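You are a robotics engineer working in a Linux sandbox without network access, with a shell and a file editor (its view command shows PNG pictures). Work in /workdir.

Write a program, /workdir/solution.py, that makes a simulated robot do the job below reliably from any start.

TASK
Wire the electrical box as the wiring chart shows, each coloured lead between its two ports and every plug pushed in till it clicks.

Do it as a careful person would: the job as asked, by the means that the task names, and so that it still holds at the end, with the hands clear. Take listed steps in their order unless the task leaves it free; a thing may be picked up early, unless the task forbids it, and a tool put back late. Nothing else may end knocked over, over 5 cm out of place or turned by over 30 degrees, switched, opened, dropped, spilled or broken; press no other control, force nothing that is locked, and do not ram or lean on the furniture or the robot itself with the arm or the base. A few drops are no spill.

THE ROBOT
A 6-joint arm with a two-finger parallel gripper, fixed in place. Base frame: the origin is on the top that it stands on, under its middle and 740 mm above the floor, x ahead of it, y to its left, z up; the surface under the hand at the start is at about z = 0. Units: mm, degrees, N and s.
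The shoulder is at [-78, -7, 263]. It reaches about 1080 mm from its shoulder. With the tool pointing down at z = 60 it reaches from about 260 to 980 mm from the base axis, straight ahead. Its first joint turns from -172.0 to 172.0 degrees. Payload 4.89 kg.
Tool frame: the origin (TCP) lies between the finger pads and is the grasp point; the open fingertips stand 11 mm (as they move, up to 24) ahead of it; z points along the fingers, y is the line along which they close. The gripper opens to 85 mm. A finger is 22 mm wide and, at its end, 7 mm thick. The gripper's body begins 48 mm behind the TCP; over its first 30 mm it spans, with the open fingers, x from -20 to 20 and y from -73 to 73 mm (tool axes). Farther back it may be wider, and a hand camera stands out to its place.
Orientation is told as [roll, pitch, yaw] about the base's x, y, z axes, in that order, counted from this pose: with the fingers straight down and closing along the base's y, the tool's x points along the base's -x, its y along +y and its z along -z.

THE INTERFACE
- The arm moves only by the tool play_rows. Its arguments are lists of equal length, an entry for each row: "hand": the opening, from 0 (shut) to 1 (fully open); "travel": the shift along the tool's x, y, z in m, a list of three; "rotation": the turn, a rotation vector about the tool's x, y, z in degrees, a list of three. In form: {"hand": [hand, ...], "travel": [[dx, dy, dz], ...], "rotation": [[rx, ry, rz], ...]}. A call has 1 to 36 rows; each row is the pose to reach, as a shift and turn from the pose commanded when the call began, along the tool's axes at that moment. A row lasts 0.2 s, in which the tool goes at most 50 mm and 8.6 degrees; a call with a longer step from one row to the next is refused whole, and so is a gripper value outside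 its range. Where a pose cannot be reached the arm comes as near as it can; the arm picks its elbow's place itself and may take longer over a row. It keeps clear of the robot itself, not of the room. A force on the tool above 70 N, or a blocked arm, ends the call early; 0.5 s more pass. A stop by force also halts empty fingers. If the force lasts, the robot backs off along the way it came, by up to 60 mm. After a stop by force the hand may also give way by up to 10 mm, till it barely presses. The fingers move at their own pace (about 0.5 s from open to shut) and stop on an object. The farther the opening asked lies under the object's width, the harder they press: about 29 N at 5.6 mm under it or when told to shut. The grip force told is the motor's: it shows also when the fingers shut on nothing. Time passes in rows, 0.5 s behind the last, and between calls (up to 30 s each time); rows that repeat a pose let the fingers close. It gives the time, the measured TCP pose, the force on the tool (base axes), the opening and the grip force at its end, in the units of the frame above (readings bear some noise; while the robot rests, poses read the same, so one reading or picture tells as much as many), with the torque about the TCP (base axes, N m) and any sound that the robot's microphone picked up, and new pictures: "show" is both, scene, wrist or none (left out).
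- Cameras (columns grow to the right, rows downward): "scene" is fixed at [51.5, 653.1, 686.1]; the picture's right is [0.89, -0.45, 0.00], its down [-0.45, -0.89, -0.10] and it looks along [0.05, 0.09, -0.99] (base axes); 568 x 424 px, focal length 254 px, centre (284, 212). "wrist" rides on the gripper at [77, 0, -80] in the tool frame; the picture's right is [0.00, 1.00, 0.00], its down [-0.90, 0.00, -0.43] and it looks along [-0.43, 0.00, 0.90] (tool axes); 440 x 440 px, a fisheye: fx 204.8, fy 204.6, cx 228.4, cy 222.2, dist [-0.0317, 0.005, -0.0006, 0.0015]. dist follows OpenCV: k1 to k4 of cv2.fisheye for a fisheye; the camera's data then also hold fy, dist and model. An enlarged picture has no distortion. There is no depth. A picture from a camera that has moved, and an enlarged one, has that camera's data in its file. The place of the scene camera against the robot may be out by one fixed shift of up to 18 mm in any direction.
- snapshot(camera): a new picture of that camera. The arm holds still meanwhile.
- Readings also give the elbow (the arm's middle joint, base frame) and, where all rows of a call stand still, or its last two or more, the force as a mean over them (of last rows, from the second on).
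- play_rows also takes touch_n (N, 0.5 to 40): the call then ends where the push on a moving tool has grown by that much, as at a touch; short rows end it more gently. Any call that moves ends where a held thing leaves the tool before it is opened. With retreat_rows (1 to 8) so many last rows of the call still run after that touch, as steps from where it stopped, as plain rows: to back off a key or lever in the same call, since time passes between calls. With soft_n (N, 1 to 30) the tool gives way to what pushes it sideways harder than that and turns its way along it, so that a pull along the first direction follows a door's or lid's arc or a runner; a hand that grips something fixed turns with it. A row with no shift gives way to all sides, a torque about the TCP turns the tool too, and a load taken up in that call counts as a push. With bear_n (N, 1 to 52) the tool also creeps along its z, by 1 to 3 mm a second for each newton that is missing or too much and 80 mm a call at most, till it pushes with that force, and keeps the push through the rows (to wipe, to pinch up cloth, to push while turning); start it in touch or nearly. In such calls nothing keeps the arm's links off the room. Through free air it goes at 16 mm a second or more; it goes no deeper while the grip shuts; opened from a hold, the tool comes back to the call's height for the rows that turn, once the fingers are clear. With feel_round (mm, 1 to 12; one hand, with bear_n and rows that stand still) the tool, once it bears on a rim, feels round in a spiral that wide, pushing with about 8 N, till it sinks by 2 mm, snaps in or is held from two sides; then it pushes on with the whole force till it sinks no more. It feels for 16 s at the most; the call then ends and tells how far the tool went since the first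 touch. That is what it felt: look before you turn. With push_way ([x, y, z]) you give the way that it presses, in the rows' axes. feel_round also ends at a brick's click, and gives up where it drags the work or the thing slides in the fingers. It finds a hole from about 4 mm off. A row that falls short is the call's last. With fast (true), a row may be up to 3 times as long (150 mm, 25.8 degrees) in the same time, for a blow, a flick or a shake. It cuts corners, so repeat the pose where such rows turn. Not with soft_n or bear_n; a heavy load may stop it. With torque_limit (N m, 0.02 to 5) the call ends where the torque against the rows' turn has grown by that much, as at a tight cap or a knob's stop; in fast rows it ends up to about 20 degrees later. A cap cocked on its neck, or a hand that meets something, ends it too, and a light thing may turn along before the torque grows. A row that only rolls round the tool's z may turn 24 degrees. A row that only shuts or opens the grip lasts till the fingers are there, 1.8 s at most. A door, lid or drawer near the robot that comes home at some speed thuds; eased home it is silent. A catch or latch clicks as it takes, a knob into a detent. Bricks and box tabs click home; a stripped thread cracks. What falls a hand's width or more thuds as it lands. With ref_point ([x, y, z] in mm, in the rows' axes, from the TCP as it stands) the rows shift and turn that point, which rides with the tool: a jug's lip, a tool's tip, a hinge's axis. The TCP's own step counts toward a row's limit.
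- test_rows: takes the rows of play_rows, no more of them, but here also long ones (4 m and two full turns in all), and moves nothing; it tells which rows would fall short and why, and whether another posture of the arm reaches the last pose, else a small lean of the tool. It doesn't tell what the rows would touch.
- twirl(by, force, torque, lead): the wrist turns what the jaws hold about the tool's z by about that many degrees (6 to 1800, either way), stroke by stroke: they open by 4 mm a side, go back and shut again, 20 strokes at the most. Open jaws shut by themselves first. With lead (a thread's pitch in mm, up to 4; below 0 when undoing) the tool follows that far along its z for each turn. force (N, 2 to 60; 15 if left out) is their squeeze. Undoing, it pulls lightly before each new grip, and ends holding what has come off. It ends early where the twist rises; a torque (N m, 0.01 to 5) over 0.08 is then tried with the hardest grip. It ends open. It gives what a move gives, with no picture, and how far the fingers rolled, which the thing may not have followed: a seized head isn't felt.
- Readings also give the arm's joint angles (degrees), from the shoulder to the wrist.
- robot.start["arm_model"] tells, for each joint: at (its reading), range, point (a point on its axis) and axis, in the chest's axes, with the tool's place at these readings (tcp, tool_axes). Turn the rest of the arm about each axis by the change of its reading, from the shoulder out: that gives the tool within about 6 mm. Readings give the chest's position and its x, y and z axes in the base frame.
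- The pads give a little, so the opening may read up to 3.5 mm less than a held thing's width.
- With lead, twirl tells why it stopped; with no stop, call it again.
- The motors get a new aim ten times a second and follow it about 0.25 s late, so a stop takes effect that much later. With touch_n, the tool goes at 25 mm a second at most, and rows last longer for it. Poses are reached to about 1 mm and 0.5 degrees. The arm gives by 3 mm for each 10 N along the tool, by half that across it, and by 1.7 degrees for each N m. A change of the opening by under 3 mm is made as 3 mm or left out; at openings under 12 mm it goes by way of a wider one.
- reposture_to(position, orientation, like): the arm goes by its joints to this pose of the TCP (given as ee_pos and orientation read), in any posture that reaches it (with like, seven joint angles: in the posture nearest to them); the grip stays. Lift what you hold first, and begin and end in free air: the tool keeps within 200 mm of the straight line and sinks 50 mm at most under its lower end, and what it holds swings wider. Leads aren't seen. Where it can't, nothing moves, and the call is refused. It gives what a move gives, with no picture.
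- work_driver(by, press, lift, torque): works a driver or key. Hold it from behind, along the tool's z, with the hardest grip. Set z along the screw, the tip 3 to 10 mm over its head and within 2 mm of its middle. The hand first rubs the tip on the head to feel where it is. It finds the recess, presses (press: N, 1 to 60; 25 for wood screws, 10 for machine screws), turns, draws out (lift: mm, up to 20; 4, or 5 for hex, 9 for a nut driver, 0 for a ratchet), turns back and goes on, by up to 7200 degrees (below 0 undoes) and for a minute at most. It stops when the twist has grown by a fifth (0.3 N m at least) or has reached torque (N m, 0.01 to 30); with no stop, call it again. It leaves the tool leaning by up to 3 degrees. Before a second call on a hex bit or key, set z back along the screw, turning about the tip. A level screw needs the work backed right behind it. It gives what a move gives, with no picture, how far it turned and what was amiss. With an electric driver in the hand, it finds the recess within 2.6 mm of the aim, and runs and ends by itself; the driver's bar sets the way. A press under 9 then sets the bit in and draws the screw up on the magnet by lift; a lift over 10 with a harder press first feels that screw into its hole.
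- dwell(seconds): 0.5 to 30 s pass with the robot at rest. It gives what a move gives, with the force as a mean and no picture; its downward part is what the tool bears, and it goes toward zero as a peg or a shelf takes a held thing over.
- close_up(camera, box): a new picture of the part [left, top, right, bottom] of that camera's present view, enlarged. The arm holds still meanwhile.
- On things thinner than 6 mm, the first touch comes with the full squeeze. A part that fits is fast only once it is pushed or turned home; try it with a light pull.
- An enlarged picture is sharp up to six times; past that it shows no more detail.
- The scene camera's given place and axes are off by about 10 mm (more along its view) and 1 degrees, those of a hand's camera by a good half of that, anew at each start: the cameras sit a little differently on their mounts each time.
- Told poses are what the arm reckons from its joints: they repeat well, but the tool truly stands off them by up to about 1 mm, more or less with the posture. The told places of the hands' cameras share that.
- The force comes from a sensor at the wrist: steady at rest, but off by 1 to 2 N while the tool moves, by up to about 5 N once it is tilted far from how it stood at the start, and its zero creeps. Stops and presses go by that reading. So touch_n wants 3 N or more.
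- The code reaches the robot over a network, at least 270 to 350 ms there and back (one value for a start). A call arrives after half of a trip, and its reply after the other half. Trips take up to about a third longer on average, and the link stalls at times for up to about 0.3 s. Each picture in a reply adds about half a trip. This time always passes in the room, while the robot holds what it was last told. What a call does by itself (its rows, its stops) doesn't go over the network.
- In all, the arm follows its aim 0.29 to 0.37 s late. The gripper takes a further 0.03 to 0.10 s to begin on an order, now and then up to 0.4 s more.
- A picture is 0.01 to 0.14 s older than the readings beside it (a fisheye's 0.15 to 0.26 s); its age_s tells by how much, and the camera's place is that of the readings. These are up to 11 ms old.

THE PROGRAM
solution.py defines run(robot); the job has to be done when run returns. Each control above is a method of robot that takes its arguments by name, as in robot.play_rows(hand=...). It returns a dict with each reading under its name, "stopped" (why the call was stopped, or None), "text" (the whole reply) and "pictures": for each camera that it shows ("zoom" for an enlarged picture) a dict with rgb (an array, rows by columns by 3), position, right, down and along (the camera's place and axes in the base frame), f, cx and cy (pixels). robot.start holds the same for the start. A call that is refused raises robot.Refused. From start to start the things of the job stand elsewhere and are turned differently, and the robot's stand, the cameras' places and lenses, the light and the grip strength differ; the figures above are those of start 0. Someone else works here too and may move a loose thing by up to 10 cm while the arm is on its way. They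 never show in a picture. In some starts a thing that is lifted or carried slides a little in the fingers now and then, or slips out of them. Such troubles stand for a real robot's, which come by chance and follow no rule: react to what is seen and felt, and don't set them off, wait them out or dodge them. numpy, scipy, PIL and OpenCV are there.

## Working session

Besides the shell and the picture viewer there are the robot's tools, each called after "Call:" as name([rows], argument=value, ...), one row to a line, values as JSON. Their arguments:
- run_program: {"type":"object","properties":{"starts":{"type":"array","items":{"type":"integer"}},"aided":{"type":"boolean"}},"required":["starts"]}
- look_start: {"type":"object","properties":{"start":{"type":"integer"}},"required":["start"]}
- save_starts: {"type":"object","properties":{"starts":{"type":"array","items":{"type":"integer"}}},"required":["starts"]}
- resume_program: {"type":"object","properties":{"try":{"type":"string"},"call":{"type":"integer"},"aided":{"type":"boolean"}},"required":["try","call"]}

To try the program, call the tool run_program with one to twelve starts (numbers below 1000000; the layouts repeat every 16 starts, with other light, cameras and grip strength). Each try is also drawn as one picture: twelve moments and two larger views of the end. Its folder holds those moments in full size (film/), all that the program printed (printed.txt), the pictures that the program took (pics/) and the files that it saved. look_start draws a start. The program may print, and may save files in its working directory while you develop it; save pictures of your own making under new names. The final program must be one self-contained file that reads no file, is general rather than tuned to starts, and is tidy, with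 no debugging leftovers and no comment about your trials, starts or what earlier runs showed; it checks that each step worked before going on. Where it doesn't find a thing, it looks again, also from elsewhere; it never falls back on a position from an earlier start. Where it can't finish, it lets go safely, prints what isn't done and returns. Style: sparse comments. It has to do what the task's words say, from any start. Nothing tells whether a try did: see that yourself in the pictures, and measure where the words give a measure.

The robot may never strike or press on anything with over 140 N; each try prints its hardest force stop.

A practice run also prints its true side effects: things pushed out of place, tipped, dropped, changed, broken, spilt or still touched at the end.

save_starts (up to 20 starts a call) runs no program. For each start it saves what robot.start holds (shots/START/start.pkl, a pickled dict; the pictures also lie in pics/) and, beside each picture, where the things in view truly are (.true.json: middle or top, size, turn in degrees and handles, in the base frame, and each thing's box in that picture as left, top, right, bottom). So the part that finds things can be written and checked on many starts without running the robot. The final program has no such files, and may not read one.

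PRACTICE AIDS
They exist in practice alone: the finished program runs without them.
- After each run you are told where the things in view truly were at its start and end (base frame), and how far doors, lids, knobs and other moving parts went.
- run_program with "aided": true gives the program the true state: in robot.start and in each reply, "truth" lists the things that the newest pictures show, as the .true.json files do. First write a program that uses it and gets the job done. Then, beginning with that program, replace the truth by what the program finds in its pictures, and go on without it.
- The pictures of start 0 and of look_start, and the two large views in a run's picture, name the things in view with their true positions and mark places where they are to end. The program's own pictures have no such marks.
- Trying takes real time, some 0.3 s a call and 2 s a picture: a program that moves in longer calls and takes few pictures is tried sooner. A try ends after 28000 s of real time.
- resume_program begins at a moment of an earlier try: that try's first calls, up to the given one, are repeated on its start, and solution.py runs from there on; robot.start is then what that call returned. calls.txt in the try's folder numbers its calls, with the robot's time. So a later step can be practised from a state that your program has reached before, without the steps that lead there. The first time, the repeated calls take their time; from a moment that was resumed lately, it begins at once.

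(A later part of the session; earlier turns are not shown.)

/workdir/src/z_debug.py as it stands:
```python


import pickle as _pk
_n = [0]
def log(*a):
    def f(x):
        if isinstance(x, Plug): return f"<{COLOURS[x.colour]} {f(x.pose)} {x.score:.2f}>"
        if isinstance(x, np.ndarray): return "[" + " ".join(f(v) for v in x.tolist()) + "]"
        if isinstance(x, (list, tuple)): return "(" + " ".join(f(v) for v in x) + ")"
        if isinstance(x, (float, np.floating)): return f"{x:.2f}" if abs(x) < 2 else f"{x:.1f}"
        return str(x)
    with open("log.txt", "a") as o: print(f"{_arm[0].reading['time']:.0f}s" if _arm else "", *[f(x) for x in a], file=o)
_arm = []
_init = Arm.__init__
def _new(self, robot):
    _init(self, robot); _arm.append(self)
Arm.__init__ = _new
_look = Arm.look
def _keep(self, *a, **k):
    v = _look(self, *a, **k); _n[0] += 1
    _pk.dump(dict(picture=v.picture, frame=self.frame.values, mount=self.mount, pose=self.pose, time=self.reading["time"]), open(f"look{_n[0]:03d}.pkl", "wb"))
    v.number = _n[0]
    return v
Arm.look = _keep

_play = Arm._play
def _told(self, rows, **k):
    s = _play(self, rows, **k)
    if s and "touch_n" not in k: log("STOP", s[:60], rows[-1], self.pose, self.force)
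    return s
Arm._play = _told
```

Call:
run_program(starts=[16,22,20,25])

```text
start 16: the program ran to its end; ended at 830 s after 501 calls; force stops 0; side effects: none; picture: runs/028_start16/film.png
truly, at the start (base frame, mm): green lead middle [96.0, 807.0, 3.0]; green plug middle [192.0, 818.0, 7.0], turned -82.0 degrees; green plug middle [199.0, 766.0, 7.0], turned -82.0 degrees; red lead middle [-41.0, 712.0, 3.0]; red plug middle [39.0, 783.0, 7.0], turned -62.0 degrees; red plug middle [63.0, 737.0, 7.0], turned -62.0 degrees; orange lead middle [72.0, 682.0, 3.0]; orange plug middle [174.0, 715.0, 7.0], turned -86.0 degrees; orange plug middle [178.0, 663.0, 7.0], turned -86.0 degrees; yellow lead middle [83.0, 548.0, 3.0]; yellow plug middle [189.0, 553.0, 7.0], turned -102.0 degrees; yellow plug middle [179.0, 502.0, 7.0], turned -102.0 degrees; blue lead middle [32.0, 446.0, 3.0]; blue plug middle [139.0, 457.0, 7.0], turned -98.0 degrees; blue plug middle [131.0, 406.0, 7.0], turned -98.0 degrees; white lead middle [-32.0, 356.0, 3.0]
truly, at the end (base frame, mm): green lead middle [125.0, 523.0, 48.0]; green plug middle [209.0, 440.0, 40.0], turned -91.0 degrees; green plug middle [209.0, 562.0, 106.0], turned -90.0 degrees; red lead middle [116.0, 753.0, 43.0]; red plug middle [209.0, 790.0, 106.0], turned -90.0 degrees; red plug middle [209.0, 696.0, 40.0], turned -90.0 degrees; orange lead middle [122.0, 443.0, 50.0]; orange plug middle [209.0, 410.0, 106.0], turned -90.0 degrees; orange plug middle [209.0, 504.0, 40.0], turned -90.0 degrees; yellow lead middle [122.0, 687.0, 51.0]; yellow plug middle [209.0, 638.0, 106.0], turned -90.0 degrees; yellow plug middle [209.0, 760.0, 40.0], turned -90.0 degrees; blue lead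 middle [113.0, 631.0, 71.0]; blue plug middle [209.0, 714.0, 106.0], turned -90.0 degrees; blue plug middle [209.0, 568.0, 40.0], turned -90.0 degrees; white lead middle [127.0, 565.0, 59.0]
All six leads are plugged in as the chart shows.

start 22: the program ran to its end; ended at 1085 s after 621 calls; force stops 1, the hardest at 70 N; side effects: none; picture: runs/028_start22/film.png
truly, at the start (base frame, mm): green lead middle [309.0, 60.0, 3.0]; green plug middle [318.0, 167.0, 7.0], turned -19.0 degrees; green plug middle [367.0, 150.0, 7.0], turned -19.0 degrees; red lead middle [494.0, -37.0, 3.0]; red plug middle [425.0, 46.0, 7.0], turned 26.0 degrees; red plug middle [472.0, 68.0, 7.0], turned 26.0 degrees; orange lead middle [582.0, 17.0, 3.0]; orange plug middle [592.0, 123.0, 7.0], turned -19.0 degrees; orange plug middle [641.0, 106.0, 7.0], turned -19.0 degrees; yellow lead middle [741.0, -22.0, 3.0]; yellow plug middle [704.0, 78.0, 7.0], turned 6.0 degrees; yellow plug middle [755.0, 84.0, 7.0], turned 6.0 degrees; blue lead middle [889.0, -39.0, 3.0]; blue plug middle [825.0, 47.0, 7.0], turned 23.0 degrees; blue plug middle [873.0, 67.0, 7.0], turned 23.0 degrees; white lead middle [888.0, 58.0, 4.0]
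truly, at the end (base frame, mm): green lead middle [747.0, 69.0, 51.0]; green plug middle [688.0, 159.0, 106.0], turned 0.0 degrees; green plug middle [810.0, 159.0, 40.0], turned 0.0 degrees; red lead middle [497.0, 70.0, 55.0]; red plug middle [554.0, 159.0, 40.0], turned 0.0 degrees; red plug middle [460.0, 159.0, 106.0], turned 0.0 degrees; orange lead middle [806.0, 71.0, 39.0]; orange plug middle [746.0, 159.0, 40.0], turned 0.0 degrees; orange plug middle [840.0, 159.0, 106.0], turned 0.0 degrees; yellow lead middle [560.0, 78.0, 59.0]; yellow plug middle [490.0, 159.0, 40.0], turned 0.0 degrees; yellow plug middle [612.0, 159.0, 106.0], turned 0.0 degrees; blue lead middle [596.0, 79.0, 45.0]; blue plug middle [682.0, 159.0, 40.0], turned 0.0 degrees; blue plug middle [536.0, 159.0, 106.0], turned 0.0 degrees; white lead middle [697.0, 68.0, 47.0]
All six leads are plugged in as the chart shows.

start 20: the program ran to its end; ended at 1004 s after 675 calls; force stops 0; side effects: none; picture: runs/028_start20/film.png
truly, at the start (base frame, mm): green lead middle [364.0, 85.0, 4.0]; green plug middle [306.0, 177.0, 7.0], turned 16.0 degrees; green plug middle [356.0, 191.0, 7.0], turned 16.0 degrees; red lead middle [401.0, 11.0, 3.0]; red plug middle [369.0, 113.0, 7.0], turned 3.0 degrees; red plug middle [421.0, 116.0, 7.0], turned 3.0 degrees; orange lead middle [535.0, -19.0, 3.0]; orange plug middle [496.0, 80.0, 7.0], turned 7.0 degrees; orange plug middle [548.0, 87.0, 7.0], turned 7.0 degrees; yellow lead middle [843.0, 15.0, 3.0]; yellow plug middle [805.0, 115.0, 7.0], turned 7.0 degrees; yellow plug middle [856.0, 122.0, 7.0], turned 7.0 degrees; blue lead middle [781.0, -85.0, 3.0]; blue plug middle [797.0, 22.0, 7.0], turned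 -22.0 degrees; blue plug middle [845.0, 2.0, 7.0], turned -22.0 degrees; white lead middle [989.0, 60.0, 3.0]
truly, at the end (base frame, mm): green lead middle [738.0, 74.0, 49.0]; green plug middle [810.0, 159.0, 40.0], turned 0.0 degrees; green plug middle [688.0, 159.0, 106.0], turned 0.0 degrees; red lead middle [535.0, -15.0, 12.0]; red plug middle [554.0, 159.0, 40.0], turned 0.0 degrees; red plug middle [544.0, -193.0, -5.0], turned 180.0 degrees; orange lead middle [802.0, 63.0, 49.0]; orange plug middle [746.0, 159.0, 40.0], turned 0.0 degrees; orange plug middle [840.0, 159.0, 106.0], turned 0.0 degrees; yellow lead middle [485.0, -19.0, 24.0]; yellow plug middle [490.0, 159.0, 41.0], turned 0.0 degrees; yellow plug middle [499.0, -194.0, -10.0], turned -172.0 degrees; blue lead middle [597.0, 78.0, 48.0]; blue plug middle [682.0, 159.0, 40.0], turned -1.0 degrees; blue plug middle [536.0, 159.0, 106.0], turned 0.0 degrees; white lead middle [696.0, 67.0, 49.0]
Not done: red in COMP, yellow in PUMP

start 25: the program ran to its end; ended at 880 s after 561 calls; force stops 0; side effects: none; picture: runs/028_start25/film.png
truly, at the start (base frame, mm): green lead middle [581.0, 489.0, 3.0]; green plug middle [662.0, 422.0, 7.0], turned -139.0 degrees; green plug middle [623.0, 388.0, 7.0], turned -139.0 degrees; red lead middle [476.0, 576.0, 3.0]; red plug middle [534.0, 485.0, 7.0], turned -162.0 degrees; red plug middle [484.0, 469.0, 7.0], turned -162.0 degrees; orange lead middle [418.0, 374.0, 3.0]; orange plug middle [525.0, 368.0, 7.0], turned -107.0 degrees; orange plug middle [509.0, 319.0, 7.0], turned -107.0 degrees; yellow lead middle [330.0, 229.0, 3.0]; yellow plug middle [407.0, 155.0, 7.0], turned -148.0 degrees; yellow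 plug middle [363.0, 127.0, 7.0], turned -148.0 degrees; blue lead middle [406.0, 278.0, 3.0]; blue plug middle [509.0, 247.0, 7.0], turned -121.0 degrees; blue plug middle [482.0, 202.0, 7.0], turned -121.0 degrees; white lead middle [118.0, 280.0, 2.0]
truly, at the end (base frame, mm): green lead middle [393.0, 233.0, 74.0]; green plug middle [424.0, 128.0, 40.0], turned -135.0 degrees; green plug middle [510.0, 214.0, 106.0], turned 45.0 degrees; red lead middle [577.0, 406.0, 54.0]; red plug middle [605.0, 309.0, 40.0], turned -135.0 degrees; red plug middle [671.0, 375.0, 106.0], turned -135.0 degrees; orange lead middle [368.0, 196.0, 52.0]; orange plug middle [402.0, 106.0, 106.0], turned -135.0 degrees; orange plug middle [469.0, 173.0, 40.0], turned -135.0 degrees; yellow lead middle [539.0, 380.0, 76.0]; yellow plug middle [564.0, 268.0, 106.0], turned 45.0 degrees; yellow plug middle [650.0, 354.0, 40.0], turned -135.0 degrees; blue lead middle [506.0, 340.0, 49.0]; blue plug middle [618.0, 322.0, 106.0], turned -135.0 degrees; blue plug middle [514.0, 218.0, 40.0], turned -135.0 degrees; white lead middle [442.0, 260.0, 46.0]
All six leads are plugged in as the chart shows.
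```

```bash
cd /workdir && ls && cat mk.sh && cat rep.sh && wc -l src/*.py && ls runs | tail -20
```

```text
ba.py
ba2.py
cal6.pkl
cal6b.pkl
dump.py
ed.py
exp1.py
exp2.py
exp3.py
expc.py
fake.py
lib.py
m1.py
m2.py
m3.py
matf.py
mk.sh
mont.py
off.py
pics
rep.sh
runs
shots
solution.py
src
st.py
start0
sv.py
t1.py
t10.py
t11.py
t12.py
t2.py
t3.py
t4.py
t5.py
t6.py
t7.py
t8.py
t9.py
tile.py
v
cat src/[a-h]_*.py ${1:+src/$1.py} src/z_debug.py > solution.py && python3 -c "import ast;ast.parse(open('solution.py').read())" && python3 -m pyflakes solution.py 2>/dev/null | head
for r in runs/$1*; do echo "== $r: $(grep -c SEATED $r/log.txt) seated, $(grep -c STAGED $r/log.txt) staged, $(grep -c ' push' $r/log.txt) pushes, $(tail -1 $r/log.txt | cut -d' ' -f1) $(tail -1 $r/printed.txt)"; grep -E "TROUBLE|STOP|TUG|GONE|PROUD" $r/log.txt | cut -c1-70 | sed 's/TROUBLE //' | head -${2:-8} | tr '\n' ';'; echo; done
  163 src/a_base.py
  238 src/b_arm.py
  133 src/c_bench.py
  223 src/d_plugs.py
   53 src/e_chart.py
  144 src/f_table.py
  557 src/g_job.py
   37 src/x_collect.py
   27 src/x_feel.py
   23 src/x_force.py
   33 src/x_hang.py
   31 src/x_hang2.py
   23 src/x_t.py
    2 src/x_under.py
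   11 src/y_resume.py
   31 src/z_debug.py
 1729 total
021_start16
021_start18
021_start21
021_start22
022_start16
022_start19
022_start22
022_start23
023_start16
024_start22
025_start16
025_start19
025_start22
025_start25
026_start22
027_start22
028_start16
028_start20
028_start22
028_start25
```

```bash
cd /workdir && cat src/a_base.py src/b_arm.py
```

```text
"""Wires the electrical box: reads the chart, then plugs each lead into its two ports.

Work is done in a bench frame: origin on the table under the middle of the port face,
x into the box, y to the left, z up. A pose is (x, y, z, heading, tilt, roll), in mm and degrees.
"""
import collections
import functools
import itertools
import math

import cv2
import numpy as np
from numpy.lib.stride_tricks import sliding_window_view
from scipy.optimize import least_squares, linear_sum_assignment
from scipy.sparse.csgraph import dijkstra
from scipy.spatial.transform import Rotation as Rot

COLOURS = ("red", "orange", "yellow", "green", "blue", "white")
WHITE = COLOURS.index("white")
HUES = np.array([4.0, 36.0, 54.0, 146.0, -150.0])
PORT_NAMES = ("1", "2", "3", "4", "5", "6", "COMP", "FAN", "PUMP", "VALVE", "FLOW", "ALARM")
PORTS = np.array([[0.0, pitch * (2.5 - i), z] for pitch, z in ((64, 40), (76, 106)) for i in range(6)])
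MAT_HALF = (145.0, 420.0)
MAT_MIDDLE = -165.0
TABLE_EDGE = -340.0
BODY = np.array([16.0, 9.0, 7.0])
NOSE = np.array([5.0, 5.4, 3.4])
LEAD_LENGTH = 300.0
FINGER_TIP = 23.5
FINGER_HALF = 11.0
FULL_OPEN = 85.0
TILT = 35.0
DOWN = np.diag([-1.0, 1.0, -1.0])
UP = np.array([0.0, 0.0, 1.0])


class Trouble(Exception):
    """A step did not work; the caller looks again and decides anew."""


def unit(v):
    return v / np.linalg.norm(v, axis=-1, keepdims=True)


def wrap(angle):
    return (angle + 180.0) % 360.0 - 180.0


def ahead(heading):
    return np.array([math.cos(math.radians(heading)), math.sin(math.radians(heading)), 0.0])


def turn(angles):
    """Axes (forward, left, up) for rows of (heading, tilt, roll); tilt lifts the front."""
    a = np.asarray(angles, float)
    return Rot.from_euler("ZXY", np.stack([a[..., 0], a[..., 2], -a[..., 1]], -1), degrees=True).as_matrix()


def angles_of(axes):
    heading, roll, dip = Rot.from_matrix(axes).as_euler("ZXY", degrees=True)
    return np.array([heading, -dip, roll])


def tool_axes(pose):
    return turn(np.asarray(pose, float)[..., 3:]) @ DOWN


def ramp(values, low, high):
    return np.clip((values - low) / (high - low), 0, 1)


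def pose_at(point, heading=0.0, tilt=0.0, roll=0.0):
    return np.array([*point, heading, tilt, roll], float)


def shifted(pose, by):
    return np.concatenate([pose[:3] + by, pose[3:]])


def compose(pose, local):
    axes = turn(pose[3:])
    return np.concatenate([pose[:3] + axes @ local[:3], angles_of(axes @ turn(local[3:]))])


def inverse(pose):
    axes = turn(pose[3:]).T
    return np.concatenate([-axes @ pose[:3], angles_of(axes)])


def raised(pose, height):
    return shifted(pose, UP * max(0.0, height - pose[2]))


def grid(origin, along_u, along_v, width, height):
    u, v = np.meshgrid(np.arange(width), np.arange(height))
    return np.asarray(origin, float) + u[..., None] * np.asarray(along_u) + v[..., None] * np.asarray(along_v)


def pixels(image, uv):
    """Bilinear values of an image at any array of pixel positions."""
    flat = np.ascontiguousarray(uv, np.float32).reshape(-1, 2)
    padded = np.concatenate([flat, np.zeros((-len(flat) % 512, 2), np.float32)]).reshape(-1, 512, 2)
    out = cv2.remap(image, padded, None, cv2.INTER_LINEAR, borderMode=cv2.BORDER_REPLICATE)
    return out.reshape(-1, *image.shape[2:])[:len(flat)].reshape(*uv.shape[:-1], *image.shape[2:])


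class Block:
    """A box that the arm has to stay out of."""

    def __init__(self, low, high, pose=(0, 0, 0, 0, 0, 0)):
        self.low, self.high = np.array(low, float), np.array(high, float)
        self.place, self.axes = np.array(pose[:3], float), turn(pose[3:])

    def distance(self, points):
        local = (points - self.place) @ self.axes
        return np.linalg.norm(np.maximum(np.maximum(self.low - local, local - self.high), 0), axis=-1)


class Frame:
    """Where the bench lies in the robot's base frame."""

    def __init__(self, x=0.0, y=0.0, z=0.0, heading=0.0):
        self.values = np.array([x, y, z, heading], float)
        self.origin = self.values[:3]
        self.axes = turn([heading, 0, 0])


class View:
    """A picture with its camera, in a given frame and with a correction of the camera's mount."""

    def __init__(self, picture, frame, mount=None):
        self.picture = picture
        self.rgb = picture.get("rgb")
        axes = np.stack([picture["right"], picture["down"], picture["along"]], 1).astype(float)
        place = np.array(picture["position"], float)
        if mount is not None:
            place = place + axes @ mount[:3]
            axes = axes @ Rot.from_rotvec(mount[3:], degrees=True).as_matrix()
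        self.place = frame.axes.T @ (place - frame.origin)
        self.axes = frame.axes.T @ axes
        self.focal = np.array([picture["f"], picture.get("fy", picture["f"])], float)
        self.centre = np.array([picture["cx"], picture["cy"]], float)
        self.dist = picture["dist"] if picture.get("model") == "fisheye" else None

    def project(self, points):
        p = (np.asarray(points, float) - self.place) @ self.axes
        if self.dist is None:
            return self.centre + self.focal * p[..., :2] / np.maximum(p[..., 2:], 1.0)
        radius = np.linalg.norm(p[..., :2], axis=-1, keepdims=True) + 1e-9
        angle = np.arctan2(radius, p[..., 2:])
        bent = angle * np.polyval([*self.dist[::-1], 1.0], angle ** 2)
        return self.centre + self.focal * p[..., :2] * bent / radius

    def sees(self, points, margin=2.0):
        uv = self.project(points)
        size = np.array(self.rgb.shape[1::-1])
        seen = np.all((uv > margin) & (uv < size - 1 - margin), -1) & ((points - self.place) @ self.axes[:, 2] > 20)
        if self.dist is not None:
            seen &= np.linalg.norm(uv - self.centre, axis=-1) < 0.48 * size[0]
        return seen

    def sample(self, points, image=None):
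        return pixels(self.rgb if image is None else image, self.project(points))


# ---------------------------------------------------------------- the arm

HOME = np.array([-170.0, 0.0, 220.0, 0.0, 10.0, 0.0])


def hand_spheres(opening):
    """Rows of (x, y, z, radius) in tool axes that cover the hand behind the pads."""
    half = opening / 2
    rows = [(0, 0, -78, 24), (0, 0, -115, 40), (0, 0, -150, 40), (0, 0, -190, 42),
            (84, 0, -92, 24), (55, 0, -115, 10), (-43, 0, -98, 18), (-43, 0, -116, 18)]
    for side, x in itertools.product((-1, 1), (-8, 8)):
        rows += [(0.5 * x, side * (half + 7), -2, 8), (x, side * (half + 12), -20, 12),
                 (x, side * (half + 24), -27, 11), (x, side * (half / 2 + 39), -48, 12),
                 (x, side * (half / 4 + 55), -70, 13), (x, side * 28, -76, 14)]
    return np.array(rows, float)


class Arm:
    """Moves the tool along checked paths and takes pictures with the wrist camera."""

    def __init__(self, robot):
        self.robot = robot
        self.reading = robot.start
        self.frame = Frame()
        self.mount = np.zeros(6)
        self.opening = min(FULL_OPEN, robot.start["grip_width"])
        self.aim = self.measured()
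        self.heard = ""
        self.solids = []
        self.lens = {k: v for k, v in robot.start["pictures"]["wrist"].items() if k != "rgb"}
        self.size = robot.start["pictures"]["wrist"]["rgb"].shape[0]
        camera = View(self.lens, self.frame)
        self.camera_place = self.aim[1].T @ (camera.place - self.aim[0])
        self.camera_axes = self.aim[1].T @ camera.axes
        self._measure_links(robot.start)

    def _measure_links(self, start):
        model = start["arm_model"]
        base, shoulder, _, elbow, wrist1, wrist2, flange = np.array(model["point"]) + start["chest position"]
        side, tool = np.array(model["axis"][1]), np.array(model["axis"][6])
        wrist3 = flange - tool * ((flange - wrist2) @ tool)
        self.base = base
        self.upper = np.linalg.norm(np.cross(elbow - shoulder, side))
        self.fore = np.linalg.norm(np.cross(wrist1 - elbow, side))
        self.offsets = [(p - base) @ side for p in (shoulder, elbow, wrist3)]
        self.wrist = np.linalg.norm(wrist3 - wrist2)
        self.tool = np.linalg.norm(np.array(model["tcp"]) + start["chest position"] - wrist3)
        self.ranges = np.array(model["range"], float)

    def measured(self):
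        angles = Rot.from_euler("xyz", self.reading["orientation"], degrees=True)
        return np.array(self.reading["ee_pos"], float), angles.as_matrix() @ DOWN

    def to_base(self, poses):
        return np.asarray(poses)[..., :3] @ self.frame.axes.T + self.frame.origin, self.frame.axes @ tool_axes(poses)

    def to_bench(self, place, axes):
        return self.unwound(np.concatenate([self.frame.axes.T @ (place - self.frame.origin),
                                            angles_of(self.frame.axes.T @ axes @ DOWN)]))

    @property
    def pose(self):
        return self.to_bench(*self.measured())

    @property
    def width(self):
        return self.reading["grip_width"]

    @property
    def force(self):
        return self.frame.axes.T @ np.array(self.reading.get("mean force", self.reading["ft_force"]), float)

    def solve(self, poses):
        """Inverse kinematics in the start's posture: joint angles and spheres along the links."""
        place, axes = self.to_base(np.atleast_2d(poses))
        along = axes[:, :, 2]
        wrist3 = place - self.tool * along
        out = wrist3 - self.base
        swing = np.arctan2(out[:, 1], out[:, 0]) - np.arcsin(np.clip(self.offsets[2] / np.hypot(*out[:, :2].T), -1, 1))
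        radial = np.stack([np.cos(swing), np.sin(swing), 0 * swing], 1)
        side = np.cross(UP, radial)
        link = unit(np.cross(along, side))
        wrist2 = wrist3 - self.wrist * link
        reach, rise = np.sum((wrist2 - self.base) * radial, 1), wrist2[:, 2] - self.base[2]
        cosine = (reach ** 2 + rise ** 2 - self.upper ** 2 - self.fore ** 2) / (2 * self.upper * self.fore)
        bend = np.arccos(np.clip(cosine, -1, 1))
        lean = np.arctan2(reach, rise) - np.arctan2(self.fore * np.sin(bend), self.upper + self.fore * np.cos(bend))
        roll = np.arctan2(np.sum(along * np.cross(link, -axes[:, :, 0]), 1), np.sum(link * -axes[:, :, 0], 1))
        elbow = self.base + self.upper * (radial * np.sin(lean)[:, None] + UP * np.cos(lean)[:, None])
        wrist1 = wrist2 - side * (self.offsets[2] - self.offsets[1])
        centres = [wrist3, wrist3 - 15 * along, wrist2, wrist2 - 15 * link, wrist1, wrist1 - 15 * side,
                   (wrist1 + wrist2) / 2] + [wrist1 + t * (elbow - wrist1) for t in (0.15, 0.3, 0.45, 0.6)]
        centres = (np.stack(centres, 1) - self.frame.origin) @ self.frame.axes
        return np.degrees(np.stack([swing, lean, bend, roll], 1)), centres

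    def unwound(self, pose):
        """The same pose, with its heading counted so that the last joint stays within its range."""
        pose = np.array(pose, float)
        swing, _, _, roll = self.solve(pose)[0][0]
        straight = swing - roll - self.frame.values[3]
        pose[3] = straight + wrap(pose[3] - straight)
        return pose

    def within_joints(self, poses):
        joints = self.solve(poses)[0]
        limits = self.ranges[[0, 1, 3, 6]] + [[2, -2], [2, -2], [10, 0], [2, -2]]
        return bool(np.all(joints > limits[:, 0]) and np.all(joints < limits[:, 1]))

    def clearance(self, poses, opening, tips=False, table=True, also=()):
        """The least distance of the links and the hand, with or without its fingertips, from solids and table."""
        poses = np.atleast_2d(poses)
        links, hand = self.solve(poses)[1], hand_spheres(opening)
        if tips:
            hand = np.concatenate([hand, [(x, y * (opening / 2 + 3), z, 6) for x in (-6, 6) for y in (-1, 1) for z in (8, 18)]])
        centres = np.concatenate([poses[:, None, :3] + hand[:, :3] @ tool_axes(poses).transpose(0, 2, 1), links], 1)
        radii = np.concatenate([hand[:, 3], np.full(links.shape[1], 58.0)])
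        gaps = [solid.distance(centres) for solid in [*self.solids, *also]] + [centres[..., 2] + 1e3 * (not table)]
        return float(np.min(np.array(gaps) - radii))

    def line(self, start, poses, step, swing=7.0, ease=1):
        """Rows through the poses; a running mean over so many rows eases the ends and the corners."""
        points = np.array([start] + [self.unwound(p) for p in poses])
        change = np.diff(points, axis=0)
        cost = np.maximum(np.linalg.norm(change[:, :3], axis=1) / step, np.linalg.norm(change[:, 3:], axis=1) / swing)
        knots = np.concatenate([[0], np.cumsum(cost + 1e-6)])
        count = math.ceil(knots[-1])
        ease = ease if count > 2 else 1
        at = np.arange(2 - ease, count + ease) / count * knots[-1]
        return np.stack([np.convolve(np.interp(at, knots, column), np.ones(ease) / ease, "valid") for column in points.T], 1)

    def _relative(self, rows, opening):
        place, axes = self.to_base(rows)
        turns = Rot.from_matrix(self.aim[1].T @ axes).as_rotvec(degrees=True)
        for last, this in zip(turns, turns[1:]):
            if np.linalg.norm(this - last) > 200:
                this -= 360 * unit(this)
        return dict(hand=[float(np.clip(opening / FULL_OPEN, 0, 1))] * len(rows),
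                    travel=((place - self.aim[0]) @ self.aim[1] / 1000).tolist(), rotation=turns.tolist())

    def reaches(self, poses):
        """Asks the robot whether it can go through the poses without meeting itself."""
        if not self.within_joints(poses):
            return False
        rows = [self.to_bench(*self.aim)]
        for pose in poses:
            change = self.unwound(pose) - rows[-1]
            parts = 1 + int(abs(change[3]) // 80)
            rows += [rows[-1] + change * (k + 1) / parts for k in range(parts)]
        try:
            return "fall short" not in self.robot.test_rows(**self._relative(np.array(rows[1:]), self.opening))["text"]
        except self.robot.Refused:
            return False

    def route(self, goal, opening, then=(), heights=(150, 230, 90, 300)):
        """A clear way to a pose over the leads, from where further poses can be reached too; or None."""
        start = self.to_bench(*self.aim)
        margin = min(12.0, self.clearance([start, goal], opening, True) - 1.0)
        if not self.within_joints([goal, *then]) or self.clearance(goal, opening, True) < 5:
            return None
        ways = [[raised(start, height), raised(goal, height), goal] for height in heights]
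        ways.insert(0 if np.linalg.norm(goal[:3] - start[:3]) < 60 else 1, [goal])
        upright = pose_at(raised(start, 230)[:3], start[3])
        ways += [[raised(start, 150), HOME, raised(goal, 150), goal], [upright, HOME, raised(goal, 150), goal], [HOME, goal]]
        clear = (way for way in ways if self.clearance(self.line(start, way, 15.0), opening, True) > margin)
        return next((way for way in itertools.islice(clear, 4 if then else 8) if self.reaches([*way, *then])), None)

    def travel(self, goal, opening, **options):
        way = self.route(goal, opening, **options)
        return way is not None and not self.follow(way, opening=opening, rest=2)

    def _play(self, rows, **options):
        self.reading = self.robot.play_rows(**self._relative(rows, self.opening), **options)
        text = self.reading["text"]
        self.heard += " ".join(line for line in text.splitlines() if line.startswith("heard"))
        stopped = self.reading["stopped"] or ("out of reach" if "out of reach" in text else None)
        self.aim = self.measured() if stopped or "bear_n" in options else self.to_base(rows[-1])
        return stopped

    def follow(self, poses, step=45.0, ease=2, opening=None, rest=0, **options):
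        """Goes through the poses; returns why it was stopped, or None."""
        if opening is not None:
            self.opening = opening
        rows = self.line(self.to_bench(*self.aim), poses, step, ease=ease)
        rows = np.concatenate([rows, np.repeat(rows[-1:], rest, 0)])
        while len(rows):
            count = min(36, len(rows))
            while abs(rows[count - 1, 3] - rows[0, 3]) > 140:
                count -= 1
            stopped = self._play(rows[:count], **options)
            if stopped:
                return stopped
            rows = rows[count:]
        return None

    def go(self, poses, **options):
        stopped = self.follow(poses, **options)
        if stopped:
            raise Trouble(stopped)

    def settle(self, pose, tolerance=0.35):
        """Takes out what is left between the tool and a pose that it has just been sent to."""
        for _ in range(2):
            error = self.pose - self.unwound(pose)
            if np.linalg.norm(error[:3]) < tolerance and np.abs(error[3:]).max() < 0.4:
                break
            self.aim = self.measured()
            self.go([pose], rest=2)

    def grip(self, opening):
        self.opening = opening
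        self._play(np.repeat([self.to_bench(*self.aim)], 3, 0))

    def press(self, way, force, rows=5, **options):
        """Stands still and bears with the force along a way given in the bench frame."""
        way = self.aim[1].T @ self.frame.axes @ way
        return self._play(np.repeat([self.to_bench(*self.aim)], rows, 0), bear_n=force, push_way=way.tolist(), **options)

    def camera(self, pose=None):
        """The wrist camera at a pose, without a picture."""
        place, axes = self.measured() if pose is None else self.to_base(pose)
        right, down, along = (axes @ self.camera_axes).T
        lens = dict(self.lens, position=place + axes @ self.camera_place, right=right, down=down, along=along)
        return View(lens, self.frame, self.mount)

    def snapshot(self):
        return View(self.robot.snapshot(camera="wrist")["pictures"]["wrist"], self.frame, self.mount)

    def look(self, points, margin=4.0):
        """An enlarged wrist picture that takes in the points; the arm is at rest and free."""
        uv = self.camera().project(points).reshape(-1, 2)
        low, high = uv.min(0), uv.max(0)
        half = float(np.clip((high - low).max() / 2 + margin, self.size / 12, self.size * 0.3))
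        u, v = np.clip((low + high) / 2, half, self.size - half)
        reply = self.robot.close_up(camera="wrist", box=[int(u - half), int(v - half), int(u + half), int(v + half)])
        self.aim = self.measured()
        return View(reply["pictures"]["zoom"], self.frame, self.mount)
```

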